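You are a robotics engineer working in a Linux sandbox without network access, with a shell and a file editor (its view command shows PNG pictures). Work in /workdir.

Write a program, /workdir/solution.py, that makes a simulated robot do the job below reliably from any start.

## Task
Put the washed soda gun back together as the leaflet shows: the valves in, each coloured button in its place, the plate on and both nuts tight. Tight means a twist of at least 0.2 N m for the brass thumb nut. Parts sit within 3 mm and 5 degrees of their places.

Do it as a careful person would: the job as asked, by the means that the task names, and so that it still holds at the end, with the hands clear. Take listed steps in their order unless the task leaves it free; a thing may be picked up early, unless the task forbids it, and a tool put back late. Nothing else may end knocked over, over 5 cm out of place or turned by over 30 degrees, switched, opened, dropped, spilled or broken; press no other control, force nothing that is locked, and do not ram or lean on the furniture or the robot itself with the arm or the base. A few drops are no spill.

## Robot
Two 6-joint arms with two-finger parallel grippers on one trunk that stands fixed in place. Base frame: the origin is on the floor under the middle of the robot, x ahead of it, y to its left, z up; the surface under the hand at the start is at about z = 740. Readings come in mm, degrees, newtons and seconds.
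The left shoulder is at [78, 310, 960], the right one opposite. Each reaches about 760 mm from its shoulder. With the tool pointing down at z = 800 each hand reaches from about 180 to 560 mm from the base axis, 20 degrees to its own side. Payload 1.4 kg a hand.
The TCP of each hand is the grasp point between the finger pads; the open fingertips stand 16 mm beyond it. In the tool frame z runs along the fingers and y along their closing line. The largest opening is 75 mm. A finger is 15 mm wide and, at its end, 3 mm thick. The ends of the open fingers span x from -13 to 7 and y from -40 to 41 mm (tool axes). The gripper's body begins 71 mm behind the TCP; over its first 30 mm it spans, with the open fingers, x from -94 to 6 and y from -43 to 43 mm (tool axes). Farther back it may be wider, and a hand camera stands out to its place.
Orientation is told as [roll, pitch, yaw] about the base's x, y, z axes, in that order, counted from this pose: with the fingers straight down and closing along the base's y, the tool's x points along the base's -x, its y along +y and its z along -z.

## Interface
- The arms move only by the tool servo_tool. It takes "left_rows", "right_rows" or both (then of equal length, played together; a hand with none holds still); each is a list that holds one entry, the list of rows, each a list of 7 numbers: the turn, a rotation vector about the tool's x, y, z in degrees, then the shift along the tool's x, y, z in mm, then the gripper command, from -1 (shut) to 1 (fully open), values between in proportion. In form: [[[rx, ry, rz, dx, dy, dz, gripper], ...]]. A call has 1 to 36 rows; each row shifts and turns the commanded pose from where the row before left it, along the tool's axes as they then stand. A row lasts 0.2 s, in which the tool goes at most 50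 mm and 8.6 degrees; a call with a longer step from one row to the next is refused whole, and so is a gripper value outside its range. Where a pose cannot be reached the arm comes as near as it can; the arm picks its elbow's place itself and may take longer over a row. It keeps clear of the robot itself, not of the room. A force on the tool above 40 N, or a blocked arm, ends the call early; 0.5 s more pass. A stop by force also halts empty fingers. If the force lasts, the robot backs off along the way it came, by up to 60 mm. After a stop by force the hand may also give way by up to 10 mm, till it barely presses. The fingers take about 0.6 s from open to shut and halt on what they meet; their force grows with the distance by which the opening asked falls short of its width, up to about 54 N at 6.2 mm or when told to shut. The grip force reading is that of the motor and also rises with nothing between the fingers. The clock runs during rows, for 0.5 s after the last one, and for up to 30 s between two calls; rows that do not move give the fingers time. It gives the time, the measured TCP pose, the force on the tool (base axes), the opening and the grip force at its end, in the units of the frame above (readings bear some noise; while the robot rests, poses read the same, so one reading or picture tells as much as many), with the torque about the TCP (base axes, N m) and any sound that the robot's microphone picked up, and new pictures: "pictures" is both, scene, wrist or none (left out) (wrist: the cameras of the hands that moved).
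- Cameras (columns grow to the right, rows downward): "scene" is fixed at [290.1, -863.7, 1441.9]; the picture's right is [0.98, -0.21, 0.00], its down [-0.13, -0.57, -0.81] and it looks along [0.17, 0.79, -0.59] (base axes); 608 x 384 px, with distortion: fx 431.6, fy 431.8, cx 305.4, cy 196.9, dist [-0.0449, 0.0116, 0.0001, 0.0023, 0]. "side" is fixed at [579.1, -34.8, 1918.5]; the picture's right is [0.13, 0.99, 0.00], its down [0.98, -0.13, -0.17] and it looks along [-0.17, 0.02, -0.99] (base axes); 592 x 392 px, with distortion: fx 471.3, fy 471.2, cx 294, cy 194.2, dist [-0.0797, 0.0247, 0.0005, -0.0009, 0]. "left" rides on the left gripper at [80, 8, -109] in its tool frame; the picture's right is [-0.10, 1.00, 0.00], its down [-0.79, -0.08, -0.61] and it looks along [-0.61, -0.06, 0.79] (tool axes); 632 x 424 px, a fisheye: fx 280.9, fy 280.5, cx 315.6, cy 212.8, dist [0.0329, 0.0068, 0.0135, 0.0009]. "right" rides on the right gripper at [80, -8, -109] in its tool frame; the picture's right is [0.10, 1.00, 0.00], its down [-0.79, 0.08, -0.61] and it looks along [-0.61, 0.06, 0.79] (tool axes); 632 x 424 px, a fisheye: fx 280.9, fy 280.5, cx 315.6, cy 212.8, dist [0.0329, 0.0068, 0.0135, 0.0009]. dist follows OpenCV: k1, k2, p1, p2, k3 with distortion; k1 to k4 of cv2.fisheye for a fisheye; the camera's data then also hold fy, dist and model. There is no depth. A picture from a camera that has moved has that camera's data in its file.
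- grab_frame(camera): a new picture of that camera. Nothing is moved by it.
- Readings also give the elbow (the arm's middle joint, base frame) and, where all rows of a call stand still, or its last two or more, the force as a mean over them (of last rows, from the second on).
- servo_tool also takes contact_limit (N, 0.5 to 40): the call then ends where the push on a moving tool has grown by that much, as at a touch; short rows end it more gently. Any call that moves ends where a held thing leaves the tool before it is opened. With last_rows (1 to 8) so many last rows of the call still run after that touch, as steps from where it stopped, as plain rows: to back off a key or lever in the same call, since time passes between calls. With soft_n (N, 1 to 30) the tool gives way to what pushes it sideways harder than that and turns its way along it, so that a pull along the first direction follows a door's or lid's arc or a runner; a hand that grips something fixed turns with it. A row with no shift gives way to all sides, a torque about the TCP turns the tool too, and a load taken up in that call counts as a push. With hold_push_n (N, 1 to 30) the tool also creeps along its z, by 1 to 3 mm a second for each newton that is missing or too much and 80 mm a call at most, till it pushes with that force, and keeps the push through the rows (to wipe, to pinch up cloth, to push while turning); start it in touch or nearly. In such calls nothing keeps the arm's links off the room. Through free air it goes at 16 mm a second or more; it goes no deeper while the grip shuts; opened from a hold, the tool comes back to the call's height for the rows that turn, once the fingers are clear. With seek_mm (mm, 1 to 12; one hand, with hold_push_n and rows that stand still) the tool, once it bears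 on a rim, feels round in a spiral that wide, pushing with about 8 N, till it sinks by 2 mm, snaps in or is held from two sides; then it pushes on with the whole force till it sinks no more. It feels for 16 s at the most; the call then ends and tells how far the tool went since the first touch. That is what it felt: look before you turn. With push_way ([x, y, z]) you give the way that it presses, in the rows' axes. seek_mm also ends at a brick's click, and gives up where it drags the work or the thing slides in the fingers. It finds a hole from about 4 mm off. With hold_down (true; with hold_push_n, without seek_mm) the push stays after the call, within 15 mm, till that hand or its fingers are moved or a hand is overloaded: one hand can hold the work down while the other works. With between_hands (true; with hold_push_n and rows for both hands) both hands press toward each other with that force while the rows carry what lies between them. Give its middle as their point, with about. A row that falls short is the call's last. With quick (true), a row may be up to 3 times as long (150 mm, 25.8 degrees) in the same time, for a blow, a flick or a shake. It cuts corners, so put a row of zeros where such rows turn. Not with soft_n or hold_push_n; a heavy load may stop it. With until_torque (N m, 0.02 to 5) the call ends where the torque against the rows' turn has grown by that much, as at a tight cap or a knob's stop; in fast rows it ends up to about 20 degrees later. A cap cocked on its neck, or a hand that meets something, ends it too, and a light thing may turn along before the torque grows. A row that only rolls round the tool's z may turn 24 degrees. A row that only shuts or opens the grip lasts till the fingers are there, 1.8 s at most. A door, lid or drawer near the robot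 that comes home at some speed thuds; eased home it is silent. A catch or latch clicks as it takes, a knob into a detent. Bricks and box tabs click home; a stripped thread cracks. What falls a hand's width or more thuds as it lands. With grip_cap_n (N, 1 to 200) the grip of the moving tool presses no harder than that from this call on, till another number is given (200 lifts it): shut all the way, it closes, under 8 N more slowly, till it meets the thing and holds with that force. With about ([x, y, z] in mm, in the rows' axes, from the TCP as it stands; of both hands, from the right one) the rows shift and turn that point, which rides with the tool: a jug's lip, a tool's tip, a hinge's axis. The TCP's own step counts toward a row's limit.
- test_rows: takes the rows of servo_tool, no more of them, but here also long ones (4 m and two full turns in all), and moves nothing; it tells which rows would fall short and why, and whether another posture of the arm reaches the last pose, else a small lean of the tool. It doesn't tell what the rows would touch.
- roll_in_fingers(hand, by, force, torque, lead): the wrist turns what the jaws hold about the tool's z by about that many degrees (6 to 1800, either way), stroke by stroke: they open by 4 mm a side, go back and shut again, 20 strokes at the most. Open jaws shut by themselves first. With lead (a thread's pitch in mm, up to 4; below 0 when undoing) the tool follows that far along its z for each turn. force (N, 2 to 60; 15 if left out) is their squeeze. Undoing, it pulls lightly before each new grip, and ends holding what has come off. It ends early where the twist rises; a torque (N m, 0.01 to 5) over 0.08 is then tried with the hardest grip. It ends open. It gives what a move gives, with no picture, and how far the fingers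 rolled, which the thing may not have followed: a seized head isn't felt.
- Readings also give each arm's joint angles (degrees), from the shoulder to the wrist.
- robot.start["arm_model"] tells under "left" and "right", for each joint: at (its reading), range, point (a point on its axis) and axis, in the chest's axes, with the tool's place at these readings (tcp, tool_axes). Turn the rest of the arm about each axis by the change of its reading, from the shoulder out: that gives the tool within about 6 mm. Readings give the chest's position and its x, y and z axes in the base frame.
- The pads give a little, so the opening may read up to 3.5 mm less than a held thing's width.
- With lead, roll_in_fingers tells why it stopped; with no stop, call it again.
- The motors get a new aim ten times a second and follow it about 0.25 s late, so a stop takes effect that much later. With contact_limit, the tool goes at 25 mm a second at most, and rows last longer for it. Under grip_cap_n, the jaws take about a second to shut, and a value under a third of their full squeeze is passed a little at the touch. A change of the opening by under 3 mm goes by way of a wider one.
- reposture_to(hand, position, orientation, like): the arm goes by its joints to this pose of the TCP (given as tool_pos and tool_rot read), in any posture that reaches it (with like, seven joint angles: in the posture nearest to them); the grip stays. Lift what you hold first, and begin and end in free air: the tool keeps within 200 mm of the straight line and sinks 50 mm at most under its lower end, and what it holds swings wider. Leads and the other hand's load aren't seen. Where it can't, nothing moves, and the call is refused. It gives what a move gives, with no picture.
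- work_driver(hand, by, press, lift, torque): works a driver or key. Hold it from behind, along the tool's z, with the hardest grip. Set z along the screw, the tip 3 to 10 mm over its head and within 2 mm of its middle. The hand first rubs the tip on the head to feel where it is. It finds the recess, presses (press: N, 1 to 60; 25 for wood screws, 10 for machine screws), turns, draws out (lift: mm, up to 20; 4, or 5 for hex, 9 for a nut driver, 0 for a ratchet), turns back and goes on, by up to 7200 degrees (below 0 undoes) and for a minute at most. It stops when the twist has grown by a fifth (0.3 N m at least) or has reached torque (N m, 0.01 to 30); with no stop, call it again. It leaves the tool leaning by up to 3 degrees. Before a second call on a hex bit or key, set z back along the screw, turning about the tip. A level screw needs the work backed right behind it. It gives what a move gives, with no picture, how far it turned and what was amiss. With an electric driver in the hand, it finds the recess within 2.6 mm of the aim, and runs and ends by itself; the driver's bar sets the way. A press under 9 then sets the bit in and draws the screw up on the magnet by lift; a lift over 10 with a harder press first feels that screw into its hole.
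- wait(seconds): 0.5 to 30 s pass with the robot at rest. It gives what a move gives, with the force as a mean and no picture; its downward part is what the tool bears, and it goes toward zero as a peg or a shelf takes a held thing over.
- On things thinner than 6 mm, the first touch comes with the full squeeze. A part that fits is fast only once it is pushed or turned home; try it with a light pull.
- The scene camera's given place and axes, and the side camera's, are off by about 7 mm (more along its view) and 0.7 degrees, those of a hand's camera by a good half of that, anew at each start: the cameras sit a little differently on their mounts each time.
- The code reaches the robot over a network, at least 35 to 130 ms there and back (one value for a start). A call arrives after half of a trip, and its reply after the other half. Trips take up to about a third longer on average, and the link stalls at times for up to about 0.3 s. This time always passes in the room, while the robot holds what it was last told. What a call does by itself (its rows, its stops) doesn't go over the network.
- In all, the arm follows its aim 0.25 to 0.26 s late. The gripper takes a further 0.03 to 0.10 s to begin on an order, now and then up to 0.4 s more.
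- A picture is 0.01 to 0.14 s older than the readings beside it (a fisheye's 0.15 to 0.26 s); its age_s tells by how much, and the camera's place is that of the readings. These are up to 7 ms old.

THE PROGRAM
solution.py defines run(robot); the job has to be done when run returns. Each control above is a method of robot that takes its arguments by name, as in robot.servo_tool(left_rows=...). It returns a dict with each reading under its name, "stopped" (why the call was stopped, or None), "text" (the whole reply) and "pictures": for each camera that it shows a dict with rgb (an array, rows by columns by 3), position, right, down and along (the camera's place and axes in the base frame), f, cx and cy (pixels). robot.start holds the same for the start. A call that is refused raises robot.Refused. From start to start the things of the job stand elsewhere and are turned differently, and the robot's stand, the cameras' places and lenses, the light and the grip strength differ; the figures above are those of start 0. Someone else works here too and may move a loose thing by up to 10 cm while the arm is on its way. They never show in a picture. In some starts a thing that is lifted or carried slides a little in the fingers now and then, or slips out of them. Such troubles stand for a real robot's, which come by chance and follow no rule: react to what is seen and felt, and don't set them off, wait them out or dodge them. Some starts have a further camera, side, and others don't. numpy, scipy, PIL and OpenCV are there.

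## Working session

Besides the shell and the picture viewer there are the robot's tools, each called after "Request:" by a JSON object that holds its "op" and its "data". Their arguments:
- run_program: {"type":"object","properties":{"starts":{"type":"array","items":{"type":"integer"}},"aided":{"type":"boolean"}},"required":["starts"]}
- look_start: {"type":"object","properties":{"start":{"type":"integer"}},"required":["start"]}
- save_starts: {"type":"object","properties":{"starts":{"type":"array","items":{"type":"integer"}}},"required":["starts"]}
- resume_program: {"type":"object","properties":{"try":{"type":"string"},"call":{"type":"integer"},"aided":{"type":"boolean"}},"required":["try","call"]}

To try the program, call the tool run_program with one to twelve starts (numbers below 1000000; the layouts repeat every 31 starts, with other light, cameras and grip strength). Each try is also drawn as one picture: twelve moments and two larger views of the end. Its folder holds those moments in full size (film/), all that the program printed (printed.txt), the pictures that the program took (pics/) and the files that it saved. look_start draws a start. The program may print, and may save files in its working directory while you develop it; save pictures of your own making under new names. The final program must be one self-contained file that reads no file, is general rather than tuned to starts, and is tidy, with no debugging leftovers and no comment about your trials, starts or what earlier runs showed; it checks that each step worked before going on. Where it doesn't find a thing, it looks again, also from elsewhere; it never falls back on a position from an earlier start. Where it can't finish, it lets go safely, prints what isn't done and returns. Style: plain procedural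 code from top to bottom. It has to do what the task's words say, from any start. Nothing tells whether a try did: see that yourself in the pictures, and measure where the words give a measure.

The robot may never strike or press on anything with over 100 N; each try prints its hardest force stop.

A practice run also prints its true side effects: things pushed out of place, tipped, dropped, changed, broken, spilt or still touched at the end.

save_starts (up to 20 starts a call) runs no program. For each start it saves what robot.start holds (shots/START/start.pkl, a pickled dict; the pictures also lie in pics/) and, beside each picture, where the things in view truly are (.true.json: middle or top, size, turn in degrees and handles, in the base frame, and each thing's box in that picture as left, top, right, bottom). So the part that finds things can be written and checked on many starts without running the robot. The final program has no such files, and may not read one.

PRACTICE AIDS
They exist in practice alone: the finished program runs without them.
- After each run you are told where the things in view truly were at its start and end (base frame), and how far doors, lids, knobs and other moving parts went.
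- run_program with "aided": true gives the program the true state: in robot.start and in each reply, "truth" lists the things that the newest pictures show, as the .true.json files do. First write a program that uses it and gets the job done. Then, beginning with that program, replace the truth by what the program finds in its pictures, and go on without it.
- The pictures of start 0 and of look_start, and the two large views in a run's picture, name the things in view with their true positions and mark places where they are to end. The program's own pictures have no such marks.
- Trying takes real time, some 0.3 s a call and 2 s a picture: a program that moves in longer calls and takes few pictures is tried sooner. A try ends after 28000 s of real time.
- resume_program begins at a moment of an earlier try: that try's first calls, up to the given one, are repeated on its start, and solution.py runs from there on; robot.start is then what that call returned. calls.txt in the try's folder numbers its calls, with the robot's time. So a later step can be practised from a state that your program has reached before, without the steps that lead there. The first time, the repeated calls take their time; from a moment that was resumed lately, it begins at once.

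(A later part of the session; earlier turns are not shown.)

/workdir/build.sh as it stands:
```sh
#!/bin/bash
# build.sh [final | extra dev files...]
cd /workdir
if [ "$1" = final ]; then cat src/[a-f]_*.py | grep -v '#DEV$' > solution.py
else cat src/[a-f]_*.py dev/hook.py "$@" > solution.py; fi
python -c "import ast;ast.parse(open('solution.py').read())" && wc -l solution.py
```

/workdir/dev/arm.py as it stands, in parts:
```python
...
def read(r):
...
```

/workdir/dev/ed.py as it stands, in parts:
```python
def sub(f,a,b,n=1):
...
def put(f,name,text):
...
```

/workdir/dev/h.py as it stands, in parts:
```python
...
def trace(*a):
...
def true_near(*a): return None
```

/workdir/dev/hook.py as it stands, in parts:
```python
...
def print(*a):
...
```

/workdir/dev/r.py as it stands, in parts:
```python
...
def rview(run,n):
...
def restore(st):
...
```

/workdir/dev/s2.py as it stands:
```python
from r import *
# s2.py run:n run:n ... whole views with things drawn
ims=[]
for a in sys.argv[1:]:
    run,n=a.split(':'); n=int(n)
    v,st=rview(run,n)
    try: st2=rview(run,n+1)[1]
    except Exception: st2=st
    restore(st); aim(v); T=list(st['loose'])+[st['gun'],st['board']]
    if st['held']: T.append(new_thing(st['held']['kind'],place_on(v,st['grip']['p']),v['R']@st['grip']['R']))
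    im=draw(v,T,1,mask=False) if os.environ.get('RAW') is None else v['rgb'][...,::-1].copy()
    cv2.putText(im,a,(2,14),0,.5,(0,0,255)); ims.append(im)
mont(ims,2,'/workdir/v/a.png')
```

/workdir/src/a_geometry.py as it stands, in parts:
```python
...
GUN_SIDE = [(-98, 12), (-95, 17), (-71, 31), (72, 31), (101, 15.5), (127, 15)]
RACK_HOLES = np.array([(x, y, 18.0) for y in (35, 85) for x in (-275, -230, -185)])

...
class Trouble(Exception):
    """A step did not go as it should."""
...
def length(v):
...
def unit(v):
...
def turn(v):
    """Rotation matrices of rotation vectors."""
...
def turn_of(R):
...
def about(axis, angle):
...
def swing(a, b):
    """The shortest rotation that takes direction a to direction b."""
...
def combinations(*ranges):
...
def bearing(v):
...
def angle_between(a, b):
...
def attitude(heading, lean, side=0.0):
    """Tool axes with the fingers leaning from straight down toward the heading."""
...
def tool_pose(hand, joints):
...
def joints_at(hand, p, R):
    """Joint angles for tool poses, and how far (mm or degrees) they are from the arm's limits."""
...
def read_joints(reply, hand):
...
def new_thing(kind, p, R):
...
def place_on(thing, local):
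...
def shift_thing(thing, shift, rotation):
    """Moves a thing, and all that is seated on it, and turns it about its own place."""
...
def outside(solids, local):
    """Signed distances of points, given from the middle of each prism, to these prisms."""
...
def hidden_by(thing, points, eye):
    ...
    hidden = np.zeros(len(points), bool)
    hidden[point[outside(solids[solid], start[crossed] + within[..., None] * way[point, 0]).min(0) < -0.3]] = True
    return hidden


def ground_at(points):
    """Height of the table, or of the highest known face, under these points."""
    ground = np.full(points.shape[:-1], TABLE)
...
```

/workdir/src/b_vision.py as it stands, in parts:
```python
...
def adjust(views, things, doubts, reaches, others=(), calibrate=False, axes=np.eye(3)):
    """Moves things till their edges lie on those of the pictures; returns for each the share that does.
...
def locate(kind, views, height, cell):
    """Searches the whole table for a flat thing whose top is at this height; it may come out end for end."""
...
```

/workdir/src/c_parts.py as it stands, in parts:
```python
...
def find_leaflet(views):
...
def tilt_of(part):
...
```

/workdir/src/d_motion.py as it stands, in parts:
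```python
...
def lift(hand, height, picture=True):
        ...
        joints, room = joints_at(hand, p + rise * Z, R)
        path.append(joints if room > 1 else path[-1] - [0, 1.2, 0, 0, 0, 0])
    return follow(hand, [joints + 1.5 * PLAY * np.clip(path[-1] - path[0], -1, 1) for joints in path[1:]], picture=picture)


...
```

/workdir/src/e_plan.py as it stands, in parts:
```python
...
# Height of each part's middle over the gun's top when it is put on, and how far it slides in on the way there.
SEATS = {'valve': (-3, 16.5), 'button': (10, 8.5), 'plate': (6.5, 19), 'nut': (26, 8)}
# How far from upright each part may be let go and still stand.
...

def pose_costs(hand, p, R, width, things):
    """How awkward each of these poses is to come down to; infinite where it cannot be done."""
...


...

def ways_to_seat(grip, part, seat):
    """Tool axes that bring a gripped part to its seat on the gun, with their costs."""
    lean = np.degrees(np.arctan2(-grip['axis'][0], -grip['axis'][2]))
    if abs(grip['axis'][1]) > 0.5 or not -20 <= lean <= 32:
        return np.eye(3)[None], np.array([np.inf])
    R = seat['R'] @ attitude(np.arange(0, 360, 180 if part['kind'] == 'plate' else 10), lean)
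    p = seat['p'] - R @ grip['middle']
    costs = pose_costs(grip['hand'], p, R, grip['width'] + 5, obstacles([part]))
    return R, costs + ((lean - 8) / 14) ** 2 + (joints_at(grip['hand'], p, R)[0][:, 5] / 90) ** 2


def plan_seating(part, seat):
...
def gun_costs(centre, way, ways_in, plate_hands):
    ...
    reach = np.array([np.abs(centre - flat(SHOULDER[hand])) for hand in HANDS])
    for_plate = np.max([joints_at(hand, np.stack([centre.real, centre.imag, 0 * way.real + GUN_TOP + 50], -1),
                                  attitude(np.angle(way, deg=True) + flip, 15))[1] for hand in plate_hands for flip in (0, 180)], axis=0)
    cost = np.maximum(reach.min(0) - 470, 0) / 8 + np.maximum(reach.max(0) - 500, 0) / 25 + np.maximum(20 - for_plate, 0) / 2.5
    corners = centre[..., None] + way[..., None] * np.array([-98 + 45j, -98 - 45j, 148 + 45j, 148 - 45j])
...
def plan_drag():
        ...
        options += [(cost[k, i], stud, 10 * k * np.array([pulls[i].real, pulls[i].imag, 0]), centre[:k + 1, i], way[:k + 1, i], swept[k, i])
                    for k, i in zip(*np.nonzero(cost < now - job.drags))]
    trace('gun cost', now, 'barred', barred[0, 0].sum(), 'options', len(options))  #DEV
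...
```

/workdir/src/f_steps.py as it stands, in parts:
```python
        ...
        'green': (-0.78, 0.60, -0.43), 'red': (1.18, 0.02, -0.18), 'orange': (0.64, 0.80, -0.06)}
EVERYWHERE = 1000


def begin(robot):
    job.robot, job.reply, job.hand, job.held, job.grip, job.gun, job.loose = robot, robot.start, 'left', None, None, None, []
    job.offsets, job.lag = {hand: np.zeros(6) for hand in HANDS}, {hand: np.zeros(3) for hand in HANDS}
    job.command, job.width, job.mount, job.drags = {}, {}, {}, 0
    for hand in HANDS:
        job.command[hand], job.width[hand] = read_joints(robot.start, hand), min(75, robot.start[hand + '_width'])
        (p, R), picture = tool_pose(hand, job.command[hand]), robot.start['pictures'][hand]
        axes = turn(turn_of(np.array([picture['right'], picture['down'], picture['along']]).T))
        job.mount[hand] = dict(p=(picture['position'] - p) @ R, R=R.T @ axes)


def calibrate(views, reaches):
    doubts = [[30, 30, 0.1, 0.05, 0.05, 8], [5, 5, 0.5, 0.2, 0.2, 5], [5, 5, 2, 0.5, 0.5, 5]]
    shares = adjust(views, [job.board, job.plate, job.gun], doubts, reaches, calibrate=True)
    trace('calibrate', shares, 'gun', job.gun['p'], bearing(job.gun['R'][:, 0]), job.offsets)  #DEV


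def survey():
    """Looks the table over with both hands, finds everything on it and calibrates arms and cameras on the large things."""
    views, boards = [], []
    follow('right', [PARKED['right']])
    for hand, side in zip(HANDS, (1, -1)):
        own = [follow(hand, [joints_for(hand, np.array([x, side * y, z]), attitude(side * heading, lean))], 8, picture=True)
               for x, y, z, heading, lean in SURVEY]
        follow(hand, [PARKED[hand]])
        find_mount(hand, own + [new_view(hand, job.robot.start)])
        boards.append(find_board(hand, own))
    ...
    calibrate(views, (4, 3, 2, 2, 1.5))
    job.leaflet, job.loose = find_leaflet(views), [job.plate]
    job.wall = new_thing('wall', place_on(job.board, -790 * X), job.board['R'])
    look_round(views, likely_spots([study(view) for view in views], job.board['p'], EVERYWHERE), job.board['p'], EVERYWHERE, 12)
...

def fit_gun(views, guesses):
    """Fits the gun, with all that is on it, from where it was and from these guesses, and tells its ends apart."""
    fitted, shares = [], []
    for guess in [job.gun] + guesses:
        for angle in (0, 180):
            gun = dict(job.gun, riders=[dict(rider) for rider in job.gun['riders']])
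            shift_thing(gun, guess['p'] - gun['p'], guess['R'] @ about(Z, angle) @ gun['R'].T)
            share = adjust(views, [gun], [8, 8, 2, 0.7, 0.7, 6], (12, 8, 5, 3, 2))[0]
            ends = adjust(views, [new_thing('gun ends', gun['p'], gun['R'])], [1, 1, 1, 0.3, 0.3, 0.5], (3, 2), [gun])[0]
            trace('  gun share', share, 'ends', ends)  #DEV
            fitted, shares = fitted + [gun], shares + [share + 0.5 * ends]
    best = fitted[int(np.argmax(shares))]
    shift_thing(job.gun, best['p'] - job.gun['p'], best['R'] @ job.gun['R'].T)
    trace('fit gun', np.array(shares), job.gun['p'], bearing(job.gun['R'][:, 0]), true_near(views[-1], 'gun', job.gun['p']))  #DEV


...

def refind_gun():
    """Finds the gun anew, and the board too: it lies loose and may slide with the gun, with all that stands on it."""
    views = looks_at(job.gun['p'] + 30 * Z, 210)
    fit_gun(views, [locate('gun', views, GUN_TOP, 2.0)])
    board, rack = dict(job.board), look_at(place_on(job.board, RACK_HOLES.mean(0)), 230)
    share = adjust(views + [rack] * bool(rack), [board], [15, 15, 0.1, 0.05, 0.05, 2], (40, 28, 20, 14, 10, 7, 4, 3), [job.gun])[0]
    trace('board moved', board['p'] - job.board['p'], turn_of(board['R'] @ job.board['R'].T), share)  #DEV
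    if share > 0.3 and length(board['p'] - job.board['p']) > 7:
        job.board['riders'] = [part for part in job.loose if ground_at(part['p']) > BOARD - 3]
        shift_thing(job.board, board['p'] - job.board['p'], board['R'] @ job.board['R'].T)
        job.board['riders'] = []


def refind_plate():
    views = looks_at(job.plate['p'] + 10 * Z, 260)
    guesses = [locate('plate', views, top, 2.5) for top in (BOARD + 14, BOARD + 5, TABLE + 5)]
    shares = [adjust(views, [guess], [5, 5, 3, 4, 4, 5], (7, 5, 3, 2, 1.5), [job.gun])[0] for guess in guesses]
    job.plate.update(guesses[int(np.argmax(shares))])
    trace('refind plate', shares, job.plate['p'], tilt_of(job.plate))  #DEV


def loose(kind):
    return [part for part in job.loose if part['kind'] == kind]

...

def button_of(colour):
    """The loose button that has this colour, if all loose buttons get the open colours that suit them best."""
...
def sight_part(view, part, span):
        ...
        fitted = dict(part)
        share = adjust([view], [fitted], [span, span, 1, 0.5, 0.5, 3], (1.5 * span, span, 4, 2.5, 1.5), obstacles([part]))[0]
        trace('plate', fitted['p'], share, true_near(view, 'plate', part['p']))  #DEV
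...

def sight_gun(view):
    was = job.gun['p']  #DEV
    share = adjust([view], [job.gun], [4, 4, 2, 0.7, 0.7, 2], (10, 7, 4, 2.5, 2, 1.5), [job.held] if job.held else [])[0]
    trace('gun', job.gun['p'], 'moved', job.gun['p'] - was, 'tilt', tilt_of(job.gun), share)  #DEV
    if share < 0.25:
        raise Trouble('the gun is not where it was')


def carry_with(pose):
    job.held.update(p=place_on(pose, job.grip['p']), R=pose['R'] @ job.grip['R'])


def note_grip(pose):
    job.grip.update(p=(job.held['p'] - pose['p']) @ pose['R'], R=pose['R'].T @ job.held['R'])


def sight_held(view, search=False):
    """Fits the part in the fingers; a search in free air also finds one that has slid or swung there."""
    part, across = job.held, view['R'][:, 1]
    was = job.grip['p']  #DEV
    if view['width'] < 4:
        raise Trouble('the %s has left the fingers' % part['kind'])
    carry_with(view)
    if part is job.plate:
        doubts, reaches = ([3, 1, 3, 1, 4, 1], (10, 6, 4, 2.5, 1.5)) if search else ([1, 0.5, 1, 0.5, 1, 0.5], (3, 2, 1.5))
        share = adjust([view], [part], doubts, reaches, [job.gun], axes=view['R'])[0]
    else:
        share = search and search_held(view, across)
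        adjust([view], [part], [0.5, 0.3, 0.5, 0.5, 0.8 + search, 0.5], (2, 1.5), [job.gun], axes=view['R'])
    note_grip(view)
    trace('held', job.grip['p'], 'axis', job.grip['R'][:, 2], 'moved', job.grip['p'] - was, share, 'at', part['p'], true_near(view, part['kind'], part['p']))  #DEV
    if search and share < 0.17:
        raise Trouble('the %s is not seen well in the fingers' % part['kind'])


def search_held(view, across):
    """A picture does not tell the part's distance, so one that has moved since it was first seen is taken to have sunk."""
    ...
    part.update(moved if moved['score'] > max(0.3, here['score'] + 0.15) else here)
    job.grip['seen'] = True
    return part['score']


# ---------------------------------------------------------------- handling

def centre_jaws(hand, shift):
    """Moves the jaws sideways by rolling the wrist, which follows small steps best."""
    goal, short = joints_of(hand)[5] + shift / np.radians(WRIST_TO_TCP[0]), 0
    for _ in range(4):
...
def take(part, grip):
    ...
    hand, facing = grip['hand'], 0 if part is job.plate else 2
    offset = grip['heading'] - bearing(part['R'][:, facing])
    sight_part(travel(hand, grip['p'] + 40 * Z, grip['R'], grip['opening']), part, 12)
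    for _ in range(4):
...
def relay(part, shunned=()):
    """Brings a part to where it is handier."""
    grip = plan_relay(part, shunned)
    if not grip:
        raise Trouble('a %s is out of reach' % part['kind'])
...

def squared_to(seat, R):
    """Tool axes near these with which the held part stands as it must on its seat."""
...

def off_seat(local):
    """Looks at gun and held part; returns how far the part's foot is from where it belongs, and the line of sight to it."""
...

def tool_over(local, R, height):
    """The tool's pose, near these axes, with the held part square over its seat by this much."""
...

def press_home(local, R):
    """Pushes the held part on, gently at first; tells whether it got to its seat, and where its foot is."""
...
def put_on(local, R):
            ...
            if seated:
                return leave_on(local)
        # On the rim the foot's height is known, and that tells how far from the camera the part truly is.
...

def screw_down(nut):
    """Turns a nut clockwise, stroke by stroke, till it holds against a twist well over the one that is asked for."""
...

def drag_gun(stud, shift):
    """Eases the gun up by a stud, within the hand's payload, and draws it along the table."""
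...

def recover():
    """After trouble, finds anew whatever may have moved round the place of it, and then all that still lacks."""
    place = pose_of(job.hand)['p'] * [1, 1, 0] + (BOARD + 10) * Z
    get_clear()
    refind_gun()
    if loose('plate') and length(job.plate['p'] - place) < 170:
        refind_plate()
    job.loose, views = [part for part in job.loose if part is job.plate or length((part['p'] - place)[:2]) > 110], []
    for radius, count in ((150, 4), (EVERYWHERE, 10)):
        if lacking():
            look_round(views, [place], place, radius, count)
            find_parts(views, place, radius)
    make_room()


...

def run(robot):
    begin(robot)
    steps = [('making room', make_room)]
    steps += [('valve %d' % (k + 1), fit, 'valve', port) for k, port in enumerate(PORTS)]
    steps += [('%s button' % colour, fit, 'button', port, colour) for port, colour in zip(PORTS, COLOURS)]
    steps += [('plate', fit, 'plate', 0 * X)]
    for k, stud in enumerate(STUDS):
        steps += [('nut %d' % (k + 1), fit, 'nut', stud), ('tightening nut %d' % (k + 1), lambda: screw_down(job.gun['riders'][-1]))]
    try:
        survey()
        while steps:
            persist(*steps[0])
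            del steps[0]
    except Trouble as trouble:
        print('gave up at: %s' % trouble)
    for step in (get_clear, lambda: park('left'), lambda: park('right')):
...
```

```bash
cd /workdir/dev
cat > e1.py <<'EOF'
from ed import *
# --- geometry: holes in the plate
sub('a', '''    hidden[point[outside(solids[solid], start[crossed] + within[..., None] * way[point, 0]).min(0) < -0.3]] = True
    return hidden
''', '''    hidden[point[outside(solids[solid], start[crossed] + within[..., None] * way[point, 0]).min(0) < -0.3]] = True
    if thing['kind'] == 'plate':
        faces = start + (middle[..., 2:] + np.multiply.outer([-1, 1], span[..., 2:])) * way
        hidden &= length((faces - PORTS)[..., :2]).max(0).min(1) > 8
    return hidden
''')
sub('a', '''RACK_HOLES =''', '''SEATS = ([dict(kind='valve', name='valve %d' % (k + 1), place=port) for k, port in enumerate(PORTS)]
         + [dict(kind='button', name=colour + ' button', place=port, colour=colour) for port, colour in zip(PORTS, COLOURS)]
         + [dict(kind='plate', name='plate', place=0 * X)]
         + [dict(kind='nut', name='nut %d' % (k + 1), place=stud) for k, stud in enumerate(STUDS)])
RACK_HOLES =''')
# --- motion
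sub('d', "path.append(joints if room > 1 else", "path.append(joints if room > 6 else")
# --- plan
sub('e', "SEATS = {'valve': (-3, 16.5)", "SEATING = {'valve': (-3, 16.5)")
put('e', 'pose_costs', '''
def pose_costs(hand, p, R, width, things, headroom=40):
    """How awkward each of these poses is to come down to; infinite where it cannot be done."""
    room = np.minimum(joints_at(hand, p, R)[1], joints_at(hand, p + headroom * Z, R)[1])
    costs, fine = np.full(len(p), np.inf), np.flatnonzero(room > 3)
    balls = hand_balls(hand, width)
    for rise in (0, RISE / 2, RISE):
        crowd = crowding(balls, p[fine] + rise * Z, R[fine], things)
        costs[fine] = np.where(crowd < 0.72, (costs[fine] if rise else 8 / room[fine]) + crowd ** 2, np.inf)
        fine = fine[crowd < 0.72]
    return costs
''')
put('e', 'seat_of', '''
def seated(seat):
    """A part as it stands when it has been put on this seat."""
    return new_thing(seat['kind'], place_on(job.gun, seat['place'] + SEATING[seat['kind']][0] * Z), job.gun['R'])
''')
put('e', 'ways_to_seat', '''
def ways_to_seat(grip, part, seat):
    """Tool axes that bring a gripped part to its seat on the gun, with their costs."""
    lean = np.degrees(np.arctan2(-grip['axis'][0], -grip['axis'][2]))
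    if abs(grip['axis'][1]) > 0.5 or not -20 <= lean <= 32:
        return np.eye(3)[None], np.array([np.inf])
    R = job.gun['R'] @ attitude(np.arange(0, 360, 180 if part['kind'] == 'plate' else 10), lean)
    p = seated(seat)['p'] - R @ grip['middle']
    costs = pose_costs(grip['hand'], p, R, grip['width'] + 5, obstacles([part]), SEATING[part['kind']][1] + 45)
    return R, costs + ((lean - 8) / 14) ** 2 + (joints_at(grip['hand'], p, R)[0][:, 5] / 90) ** 2
''')
sub('e', "0 * way.real + GUN_TOP + 50]", "0 * way.real + GUN_TOP + 75]")
sub('e', "np.maximum(20 - for_plate, 0) / 2.5", "np.maximum(15 - for_plate, 0) / 2")
sub('e', "cost < now - job.drags))]", "cost < now - job.drags - 3 * len(job.gun['riders'])))]")
# --- steps
put('f', 'begin', '''
def begin(robot):
    job.robot, job.reply, job.hand, job.held, job.grip, job.gun, job.loose = robot, robot.start, 'left', None, None, None, []
    job.offsets, job.lag = {hand: np.zeros(6) for hand in HANDS}, {hand: np.zeros(3) for hand in HANDS}
    job.command, job.width, job.mount, job.drags = {}, {}, {}, 0
    for hand in HANDS:
        job.command[hand], job.width[hand] = read_joints(robot.start, hand), min(75, robot.start[hand + '_width'])
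        (p, R), picture = tool_pose(hand, job.command[hand]), robot.start['pictures'][hand]
        axes = turn(turn_of(np.array([picture['right'], picture['down'], picture['along']]).T))
        job.mount[hand] = dict(p=(picture['position'] - p) @ R, R=R.T @ axes)
        # Rows count from the commanded pose, which is known only once it has been given outright.
        robot.reposture_to(hand=hand, position=list(robot.start[hand + '_tool_pos']),
                           orientation=list(robot.start[hand + '_tool_rot']), like=list(robot.start[hand + '_joint angles']))


def overview(hand):
    """Views of the hand's half of the table from high up."""
    side = np.sign(SHOULDER[hand][1])
    views = [follow(hand, [joints_for(hand, np.array([x, side * y, z]), attitude(side * heading, lean))], 8, picture=True)
             for x, y, z, heading, lean in SURVEY]
    follow(hand, [PARKED[hand]])
    return views
''')
sub('f', '''    for hand, side in zip(HANDS, (1, -1)):
        own = [follow(hand, [joints_for(hand, np.array([x, side * y, z]), attitude(side * heading, lean))], 8, picture=True)
               for x, y, z, heading, lean in SURVEY]
        follow(hand, [PARKED[hand]])
''', '''    for hand in HANDS:
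        own = overview(hand)
''')
put('f', 'fit_gun', '''
def fit_gun(views, guesses):
    """Fits the gun, with all that is on it, from where it was and from these guesses, each also end for end and a port off."""
    fitted, shares = [], []
    for guess in [job.gun] + guesses:
        for angle, slide in zip(*combinations((0, 180), (0, -28, 28))):
            gun = dict(job.gun, riders=[dict(rider) for rider in job.gun['riders']])
            shift_thing(gun, place_on(guess, slide * X) - gun['p'], guess['R'] @ about(Z, angle) @ gun['R'].T)
            share = adjust(views, [gun], [8, 8, 2, 1.2, 1.2, 6], (12, 8, 5, 3, 2))[0]
            ends = adjust(views, [new_thing('gun ends', gun['p'], gun['R'])], [1, 1, 1, 0.3, 0.3, 0.5], (3, 2), [gun])[0]
            fitted, shares = fitted + [gun], shares + [share + 0.5 * ends]
    best = fitted[int(np.argmax(shares))]
    shift_thing(job.gun, best['p'] - job.gun['p'], best['R'] @ job.gun['R'].T)
    trace('fit gun', np.array(shares), job.gun['p'], bearing(job.gun['R'][:, 0]), true_near(views[-1], 'gun', job.gun['p']))  #DEV
''')
put('f', 'refind_gun', '''
def refind_gun():
    views = looks_at(job.gun['p'] + 30 * Z, 210)
    fit_gun(views, [locate('gun', views, GUN_TOP, 2.0)])
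    refind_board(views + [view for view in [look_at(place_on(job.board, RACK_HOLES.mean(0)), 230)] if view])
    return views


def refind_board(views):
    """The board lies loose and may have slid, with all that stands on it."""
    board, doubts, reaches = dict(job.board), [15, 15, 0.1, 0.05, 0.05, 2], (40, 28, 20, 14, 10, 7, 4, 3)
    share = adjust(views, [board], doubts, reaches, [job.gun])[0]
    if share < 0.25:
        park(job.hand)
        views = overview('left') + overview('right')
        board = locate('board', views, BOARD, 8)
        share = adjust(views, [board], doubts, reaches, [job.gun])[0]
    trace('board moved', board['p'] - job.board['p'], turn_of(board['R'] @ job.board['R'].T), share, len(views))  #DEV
    if share > 0.25 and length(board['p'] - job.board['p']) > 7:
        job.board['riders'] = [part for part in job.loose if ground_at(part['p']) > BOARD - 3]
        shift_thing(job.board, board['p'] - job.board['p'], board['R'] @ job.board['R'].T)
        job.board['riders'] = []
''')
put('f', 'button_of', '''
def part_on(seat):
    return next((part for part in job.gun['riders'] if part['seat'] is seat), None)


def parts_for(seat):
    """The loose parts that suit a seat; the buttons are first shared out among the open colours as fits best."""
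    parts = loose(seat['kind'])
    if seat['kind'] != 'button':
        return parts
    colours = [one['colour'] for one in SEATS if 'colour' in one and not part_on(one)]
    misfit = np.array([[length((part['hue'] - HUES[name]) / [0.1, 0.12, 0.35]) for part in parts] for name in colours])
    rows, columns = linear_sum_assignment(misfit.reshape(len(colours), -1) ** 2)
    return [parts[k] for row, k in zip(rows, columns)
            if colours[row] == seat['colour'] and (len(parts) == len(colours) or misfit[row, k] < 2.5)]
''')
sub('f', "(1.5 * span, span, 4, 2.5, 1.5), obstacles([part]))[0]", "np.geomspace(1.5 * span, 1.5, 8), obstacles([part]))[0]")
put('f', 'sight_gun', '''
def sight_gun(view):
    """Fits the gun in a close view; where the plate in the hand covers it, the little that shows only trims its place."""
    was = job.gun['p']  #DEV
    if job.held is job.plate and length((place_on(view, job.grip['p']) - job.gun['p'])[:2]) < 25:
        carry_with(view)
        share = adjust([view], [job.gun], [0.7, 0.7, 0.4, 0.1, 0.1, 0.25], (3, 2.5, 2, 1.5), [job.plate])[0]
        return trace('gun under plate', job.gun['p'] - was, share)  #DEV
    if job.held:
        carry_with(view)
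    share = adjust([view], [job.gun], [4, 4, 2, 0.7, 0.7, 2], (14, 10, 7, 5, 3.5, 2.5, 2, 1.5), [job.held] if job.held else [])[0]
    trace('gun', job.gun['p'], 'moved', job.gun['p'] - was, 'tilt', tilt_of(job.gun), share)  #DEV
    if share < 0.2:
        raise Trouble('the gun is not where it was')
''')
put('f', 'sight_held', '''
def sight_held(view, search=False):
    """Fits the part in the fingers; a search in free air also finds one that has slid or swung there."""
    part, across = job.held, view['R'][:, 1]
    was, share = job.grip['p'], 0  #DEV
    if view['width'] < 4:
        raise Trouble('the %s has left the fingers' % part['kind'])
    carry_with(view)
    if part is job.plate:
        guesses = [dict(part, R=about(across, a) @ part['R']) for a in (0, -6, 6, -13, 13, -22, 22)]
        shares = [adjust([view], [one], [3, 1, 3, 1, 4, 1], (10, 6, 4, 2.5, 1.5), [job.gun], axes=view['R'])[0] for one in guesses]
        part.update(guesses[int(np.argmax(shares))])
        share = max(shares)  #DEV
    else:
        if search:
            search_held(view, across)
        adjust([view], [part], [0.5, 0.3, 0.5, 0.5, 0.8 + search, 0.5], (2, 1.5), [job.gun], axes=view['R'])
    note_grip(view)
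    trace('held', job.grip['p'], 'axis', job.grip['R'][:, 2], 'moved', job.grip['p'] - was, share, 'at', part['p'], true_near(view, part['kind'], part['p']))  #DEV
''')
sub('f', '''    job.grip['seen'] = True
    return part['score']
''', '''    job.grip['seen'] = True


def presence(views, part):
    """How clearly studied views show a part on its seat, or None if they cannot tell."""
    others = [job.gun] + [one for one in job.gun['riders'] if one is not part]
    seen = max(likeness(view, part, np.zeros((1, 3)), others)[1][0] for view in views)
    return best_match(views, [part], 1.5, 0.75, others)['score'] if seen > 0.25 else None
''')
put('f', 'squared_to', '''
def squared(R):
    """Tool axes near these with which the held part stands as it must on the gun."""
    up = job.gun['R'][:, 2]
    R = swing(R @ job.grip['R'][:, 2], up) @ R
    twist = (bearing(R @ job.grip['R'][:, 0] @ job.gun['R']) + 90) % 180 - 90 if job.held is job.plate else 0
    return about(up, -twist) @ R
''')
put('f', 'off_seat', '''
def off_seat(seat):
    """Looks at gun and held part; returns how far the part's foot is from where it belongs, and the line of sight to it."""
    view = look(job.grip['hand'])
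    sight_held(view)
    sight_gun(view)
    foot = SOLIDS[seat['kind']][0, 2] * Z
    off = place_on(job.held, foot) - place_on(seated(seat), foot)
    trace('off seat', off @ view['R'][:, :2], 'over entry', off[2] - SEATING[seat['kind']][1], 'tilt', angle_between(job.held['R'][:, 2], job.gun['R'][:, 2]), 'yaw', bearing(job.held['R'][:, 0] @ job.gun['R']))  #DEV
    return off, unit(job.held['p'] - view['eye'])
''')
put('f', 'tool_over', '''
def tool_over(seat, R, height):
    """The tool's pose, near these axes, with the held part square over its seat by this much."""
    R = squared(R)
    p = place_on(seated(seat), height * Z) - R @ job.grip['p']
    if joints_at(job.grip['hand'], p + 10 * Z, R)[1] < 0.5 or angle_between(R[:, 2], -Z) > 42:
        raise Trouble('the %s sits badly in the fingers' % seat['kind'])
    return p, R
''')
put('f', 'press_home', '''
def press_home(seat, R):
    """Pushes the held part on, gently at first; tells whether it got to its seat, and where its foot is."""
    hand = job.grip['hand']
    for force in (3, 7):
        home, R = tool_over(seat, R, -1)
        home = home + job.lag[hand]
        path = line(hand, pose_of(hand)['p'] + job.lag[hand], home, R, 4)
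        follow(hand, path + [joints_for(hand, home, R, -push * Z) for push in (force / 2, force, force)])
        off, sight = off_seat(seat)
        aside, high = off @ unit(np.cross(sight, Z)), off @ unit(Z - sight * sight[2])
        trace('home', force, 'aside', aside, 'high', high, 'along', off @ sight)  #DEV
        if abs(aside) < 2 and -3.5 < high < 1.6 and abs(off @ sight) < 8 and angle_between(job.held['R'][:, 2], job.gun['R'][:, 2]) < 6:
            return True, off, sight
    return False, off, sight
''')
put('f', 'put_on', '''
def approach(seat, R):
    """Brings the held part over its seat and fits both; the plate, which hides the gun from there, stops beside it first."""
    hand, (p, R) = job.grip['hand'], tool_over(seat, R, SEATING[seat['kind']][1] + 28)
    aside = R[:, 1] * 55 * (seat['kind'] == 'plate')
    view = travel(hand, max(p + aside, p - aside, key=lambda place: min(joints_at(hand, place, R)[1], 30)), R)
    sight_held(view, True)
    sight_gun(view)
    lower(hand, *tool_over(seat, R, SEATING[seat['kind']][1] + 8), 4)


def put_on(seat, R):
    """Slides the held part onto its seat, aiming anew by the pictures whenever it lands on the rim."""
    hand, part, depth = job.grip['hand'], job.held, SEATING[seat['kind']][1]
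    approach(seat, R)
    off, sight = off_seat(seat)
    for dither in (0, 0, 0, 0, 0.8, -0.8, 0, 0, 1.5, -1.5, 0, 0, 2.2, -2.2, 0):
        p, R = tool_over(seat, R, depth - 8)
        p = p + dither * unit(sight * [1, 1, 0])
        follow(hand, descent(hand, p, R, RISE + 5))
        trace('put', dither, 'arm miss', (p - pose_of(hand)['p']) @ about(Z, joints_of(hand)[0]))  #DEV
        learn_lag(hand, (p - pose_of(hand)['p']) * [1, 1, 0])
        off, sight = off_seat(seat)
        if off[2] < depth - 2:
            home, off, sight = press_home(seat, R)
            if home:
                return leave_on(seat)
        # On the rim the foot's height is known, and that tells how far from the camera a small part truly is.
        if abs(off[2] - depth) < 6.5 and part is not job.plate:
            part['p'] = part['p'] - 0.8 * sight * (off[2] - depth) / sight[2]
            note_grip(pose_of(hand))
        lift(hand, 8 + max(0, depth - off[2]), False)
        if part is job.plate:
            approach(seat, R)
    raise Trouble('the %s does not go on' % seat['kind'])
''')
put('f', 'leave_on', '''
def leave_on(seat):
    """Lets the held part go on its seat and makes sure that it stays there."""
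    part = job.held
    view = let_go(2.5 if part['kind'] == 'button' else 5)
    part.update(seated(seat), seat=seat)
    job.gun['riders'].append(part)
    sight_gun(view)
    check = new_thing(part['kind'], part['p'], part['R'])  #DEV
    share = adjust([view], [check], [0.3, 0.3, 4, 1, 1, 1], (6, 4, 2.5, 1.5), [job.gun], axes=job.gun['R'])[0]  #DEV
    trace('seated', (check['p'] - part['p']) @ job.gun['R'], share, true_near(view, part['kind'], part['p']), true_near(view, 'gun', part['p']))  #DEV
''')
put('f', 'screw_down', '''
def stroke(hand, nut, p, R, sweep):
    """Turns the gripped nut clockwise, in smaller steps once the thread may run out; tells how far, and if it is tight."""
    done, twist = 0, 0
    while done < sweep and twist < TIGHT:
        step = min(sweep - done, 5 if twist > TIGHT / 2 else 10 if nut['turned'] + done > THREAD - 200 else 40)
        follow(hand, turn_round(hand, nut['p'], p, R, -np.linspace(done, done + step, 2 + int(step / 7))[1:]))
        done, twist = done + step, job.reply[hand + '_moment'][2]
        if job.reply[hand + '_width'] < 20:
            raise Trouble('the fingers have slipped off the nut')
    trace('stroke', done, 'turned', nut['turned'] + done, 'twist', twist)  #DEV
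    return done, twist >= TIGHT


def screw_down(seat):
    """Turns a nut down stroke by stroke, till it holds against a twist well over the one that is asked for."""
    nut = part_on(seat)
    hand, lean, headings = plan_strokes(nut)
    R = attitude(headings[0], lean)
    trace('strokes', hand, lean, headings[[0, -1]])  #DEV
    sight_gun(travel(hand, nut['p'] + 50 * Z, R, 38))
    while nut.setdefault('turned', 0) < 2 * THREAD:
        nut['p'] = seated(seat)['p'] - min(nut['turned'], THREAD) / 360 * Z
        p = nut['p'] + 5 * Z - R @ pad_point(np.array(lean), 9)
        lower(hand, p, R, 2.5, 20)
        shut_on(hand, 25)
        done, nut['tight'] = stroke(hand, nut, p, R, headings[0] - headings[-1])
        nut['turned'] += done
        follow(hand, [joints_of(hand)])
        set_opening(hand, 38)
        if nut['tight']:
            view = lift(hand, 40)
            trace('tight', true_near(view, 'nut', nut['p']))  #DEV
            return
        follow(hand, turn_round(hand, nut['p'], p, R, np.arange(-done, 0, 15), 20))
    raise Trouble('the nut does not get tight')
''')
sub('f', "EVERYWHERE = 1000\n", "EVERYWHERE = 1000\n# A nut runs down this many degrees, 1 mm a turn, and is taken to be tight at this twist in N m.\nTHREAD, TIGHT = 2160, 0.4\n")
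put('f', 'drag_gun', '''
def rocking(hand, p, R, pad, stud, way, start, end):
    """A stretch of the pull on a stud; it rocks the gun from side to side, so that its feet climb the board's edge."""
    axes, path = trailed(stud, flat(way)[None])[1][:, 0], []
    for far in np.arange(start, end + 2, 4):
        axis, sway = axes[min(24, int(far / 10))], np.sin(far * np.pi / 20)
        axis = np.array([axis.real, axis.imag, 0])
        foot, rock = (p + R @ pad + far * way) * [1, 1, 0] + BOARD * Z, about(axis, 4 * sway)
        force = 13 * Z + 4 * way + 5 * sway * np.cross(axis, Z)
        path.append(joints_for(hand, foot + rock @ (p + far * way - foot), rock @ R, force, pad))
    return path


def drag_gun(stud, shift):
    """Eases the gun up by a stud, within the hand's payload, and draws it along the table."""
    _, hand, (heading, lean) = grips_on_stud(stud, shift)
    R, pad, way = attitude(heading, lean), pad_point(lean, STUD_HOLD[1]), unit(shift)
    sight_gun(travel(hand, place_on(job.gun, STUDS[stud] + STUD_HOLD[0] * Z) - R @ pad + 35 * Z, R, 22))
    p = place_on(job.gun, STUDS[stud] + STUD_HOLD[0] * Z) - R @ pad
    lower(hand, p, R, 2)
    shut_on(hand, STUD_HOLD[2])
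    follow(hand, [joints_for(hand, p, R, share * (13 * Z + 4 * way), pad) for share in np.linspace(0.1, 1, 8)]
           + rocking(hand, p, R, pad, stud, way, 0, length(shift)))
    short = (p + shift - pose_of(hand)['p']) @ way
    if short > 12:
        follow(hand, rocking(hand, p, R, pad, stud, way, length(shift), length(shift) + min(short, 35)))
    here = np.r_[pose_of(hand)['p'][:2], p[2]]
    trace('dragged', here - p, 'of', shift)  #DEV
    follow(hand, [joints_for(hand, here, R, share * 13 * Z, pad) for share in np.linspace(1, 0, 8)])
    here = pose_of(hand)['p']
    follow(hand, [joints_for(hand, here, R)] * 2)
    set_opening(hand, 26)
    axis = trailed(stud, flat(unit(here - p))[None])[1][min(24, round(length(here - p) / 10)), 0]
    axes = about(Z, np.angle(axis, deg=True))
    shift_thing(job.gun, (here + R @ pad - axes @ STUDS[stud] - job.gun['p']) * [1, 1, 0], axes @ job.gun['R'].T)
    view = lift(hand, 40)
    trace('gun guess', job.gun['p'], bearing(job.gun['R'][:, 0]), true_near(view, 'gun', p))  #DEV
    refind_gun()
''')
put('f', 'fit', '''
def fit(seat):
    """Puts a part on its seat; a part that lies or is far off is first stood up nearby."""
    for _ in range(5):
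        if not parts_for(seat):
            raise Trouble('the %s is not in sight' % seat['kind'])
        part = min(parts_for(seat), key=lambda part: from_shoulders(part['p']).min() + 3 * tilt_of(part))
        _, grip, R = plan_seating(part, seat)
        if grip:
            trace('FIT', seat['name'].replace(' ', '_'), part['p'], grip['hand'], grip['heading'], grip['lean'])  #DEV
            take(part, grip)
            return put_on(seat, R)
        relay(part)
    raise Trouble('the %s does not come to stand within reach' % seat['kind'])
''')
sub('f', '''            find_parts(views, place, radius)
    make_room()
''', '''            find_parts(views, place, radius)
''')
put('f', 'persist', '''
def steps_left():
    """What is still to be done, in the leaflet's order: name, step and seat."""
    steps = []
    for seat in SEATS:
        steps += [(seat['name'], fit, seat)] * (not part_on(seat))
        if seat['kind'] == 'nut' and not (part_on(seat) or {}).get('tight'):
            steps.append(('tightening ' + seat['name'], screw_down, seat))
    return steps


def work():
    """Does step after step; after trouble it puts things in order and tries again."""
    troubles, orderly, roomy = [], True, False
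    while steps_left():
        name = steps_left()[0][0]
        try:
            if not orderly:
                recover()
            if not roomy:
                make_room()
            orderly = roomy = True
            name, step, seat = steps_left()[0]
            trace('STEP', name)  #DEV
            step(seat)
        except Trouble as trouble:
            print('%s: %s' % (name, trouble))
            troubles, orderly, roomy = troubles + [name], False, False
            if troubles.count(name) == ATTEMPTS:
                return
''')
sub('f', "EVERYWHERE = 1000\n", "EVERYWHERE, ATTEMPTS = 1000, 7\nATTEMPTS = 3  #DEV\n")
put('f', 'run', '''
def run(robot):
    begin(robot)
    try:
        survey()
        work()
    except Trouble as trouble:
        print('while looking the table over: %s' % trouble)
    for step in (get_clear, lambda: park('left'), lambda: park('right')):
        try:
            step()
        except Trouble as trouble:
            print('while clearing the hands: %s' % trouble)
    print('not done: ' + ', '.join(step[0] for step in steps_left()) if steps_left() else 'done')
''')
EOF
python e1.py; grep -n "seat_of\|SEATS\[\|button_of\|squared_to" ../src/*.py; cd ..; ./build.sh; python -c "import ast;ast.parse(open('solution.py').read())"; python -m pyflakes solution.py 2>/dev/null | head
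```

```text
1870 solution.py
```

```bash
cd /workdir/dev; cat > e2.py <<'EOF'
from ed import *
put('f', 'sight_gun', '''
def sight_gun(view):
    """Fits the gun in a close view; where the plate in the hand covers it, the little that shows only trims its place."""
    was = job.gun['p']  #DEV
    held = [job.held] if job.held else []
    if job.held is job.plate and length((job.plate['p'] - job.gun['p'])[:2]) < 25:
        share = adjust([view], [job.gun], [0.7, 0.7, 0.4, 0.1, 0.1, 0.25], (3, 2.5, 2, 1.5), held)[0]
        trace('gun under plate', job.gun['p'] - was, share)  #DEV
        return
    share = adjust([view], [job.gun], [4, 4, 2, 0.7, 0.7, 2], (14, 10, 7, 5, 3.5, 2.5, 2, 1.5), held)[0]
    trace('gun', job.gun['p'], 'moved', job.gun['p'] - was, 'tilt', tilt_of(job.gun), share)  #DEV
    if share < 0.2:
        raise Trouble('the gun is not where it was')
''')
EOF
python e2.py; cat > o3.py <<'EOF'
from r import *
import re
L=open('/workdir/runs/025_start12/log.txt').read().split('\n'); i=[k for k,l in enumerate(L) if 'out of reach' in l][0]; n=int([l for l in L[:i] if ' view ' in l][-1].split()[-1])
v,st=rview('025_start12',n); restore(st)
for part in job.loose:
    if part['kind']=='button' and part['p'][0]<300:
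        print(part['p'],(part['p']-job.board['p'])@job.board['R'])
        for hand in HANDS:
            for name,things in (('all',obstacles([part])),('norobot',obstacles([part,ROBOT])),('noboard',obstacles([part,job.board])),('nogun',obstacles([part,job.gun]))):
                w=ways_to_hold(hand,part,things); print(hand,name,len(w),[(g['heading']%360,g['lean'],round(g['cost'],1)) for g in w[:3]])
for n in (124,137):
    v,st=rview('025_start2',n); restore(st); aim(v); carry_with(v)
    for k in range(3): sight_gun(v)
v,st=rview('025_start11',80); restore(st); aim(v); job.plate=[p for p in job.loose if p['kind']=='plate'][0]; sight_part(v,job.plate,12)
EOF
python o3.py -v 2>&1 | sed 's/np.float64//g'; rm -f ../v/a.png; python s2.py 025_start2:124 025_start2:137
```

```text
[248.92 -82.14 748.39] [  81.74 -139.23   -1.82]
left all 0 []
left norobot 0 []
left noboard 102 [((294.7984135011644), (25.0), (0.1)), ((294.7984135011644), (20.0), (0.1)), ((294.7984135011644), (30.0), (0.1))]
left nogun 0 []
right all 0 []
right norobot 0 []
right noboard 176 [((74.79841350116442), (0.0), (0.2)), ((74.79841350116442), (5.0), (0.2)), ((74.79841350116442), (-5.0), (0.2))]
right nogun 0 []
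    gun [451.78  59.55 839.33] moved [-0.53 -2.13 -0.43] tilt 0.22 0.55
    gun [452.11  59.32 838.91] moved [ 0.33 -0.23 -0.42] tilt 0.26 0.57
    gun [452.32  59.17 838.7 ] moved [ 0.2  -0.16 -0.22] tilt 0.35 0.57
    gun [450.44  60.53 840.62] moved [-0.68 -1.45  0.01] tilt 0.67 0.5
    gun [450.88  60.12 840.27] moved [ 0.44 -0.4  -0.36] tilt 0.7 0.52
    gun [451.07  59.95 840.05] moved [ 0.19 -0.17 -0.22] tilt 0.69 0.52
    plate [355.28 203.4  764.03] 0.57 None
```

View /workdir/v/a.png

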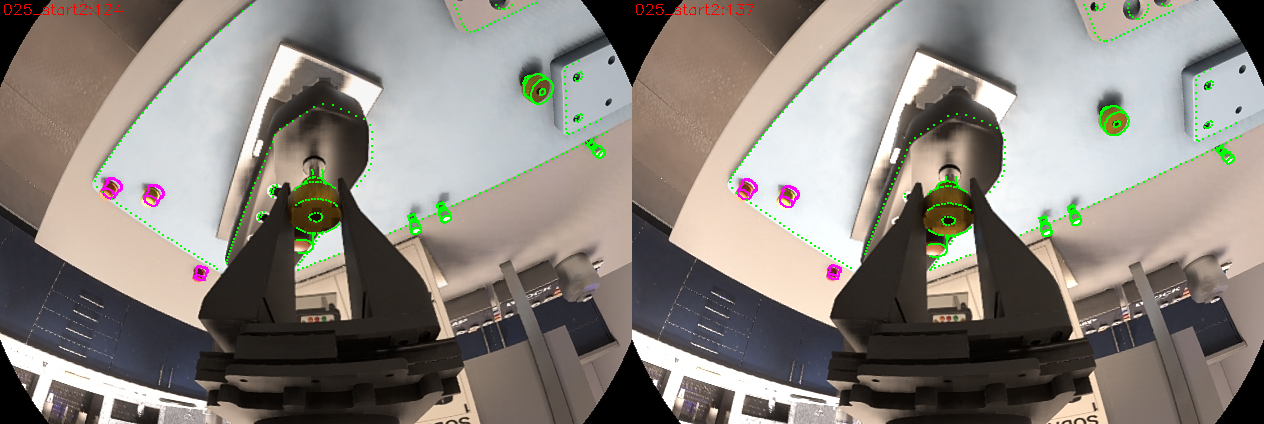

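```bash
cd /workdir/dev; cat > e3.py <<'EOF'
from ed import *
put('f', 'recover', '''
def recover():
    """After trouble, finds anew whatever may have moved round the hand and the last part, and then all that still lacks."""
    places = np.array([pose_of(job.hand)['p'], job.focus]) * [1, 1, 0] + (BOARD + 10) * Z
    get_clear()
    refind_gun()
    if loose('plate') and length(job.plate['p'] - places).min() < 170:
        refind_plate()
    job.loose, views = [part for part in job.loose if part is job.plate or length(part['p'] - places).min() > 110], []
    for place, radius, count in ((places[0], 150, 4), (places[1], 150, 4), (places[0], EVERYWHERE, 10)):
        if lacking():
            look_round(views, [place], place, radius, count)
            find_parts(views, place, radius)
''')
sub('f', '''    grip = plan_relay(part, shunned)
''', '''    grip, job.focus = plan_relay(part, shunned), part['p']
''')
sub('f', '''    offset = grip['heading'] - bearing(part['R'][:, facing])
''', '''    offset, job.focus = grip['heading'] - bearing(part['R'][:, facing]), part['p']
''')
sub('f', '''    job.leaflet, job.loose = find_leaflet(views), [job.plate]
''', '''    job.leaflet, job.loose, job.focus = find_leaflet(views), [job.plate], job.gun['p']
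''')
EOF
python e3.py; cd ..; ./build.sh; python -c "import ast;ast.parse(open('solution.py').read())"
```

```text
1869 solution.py
```

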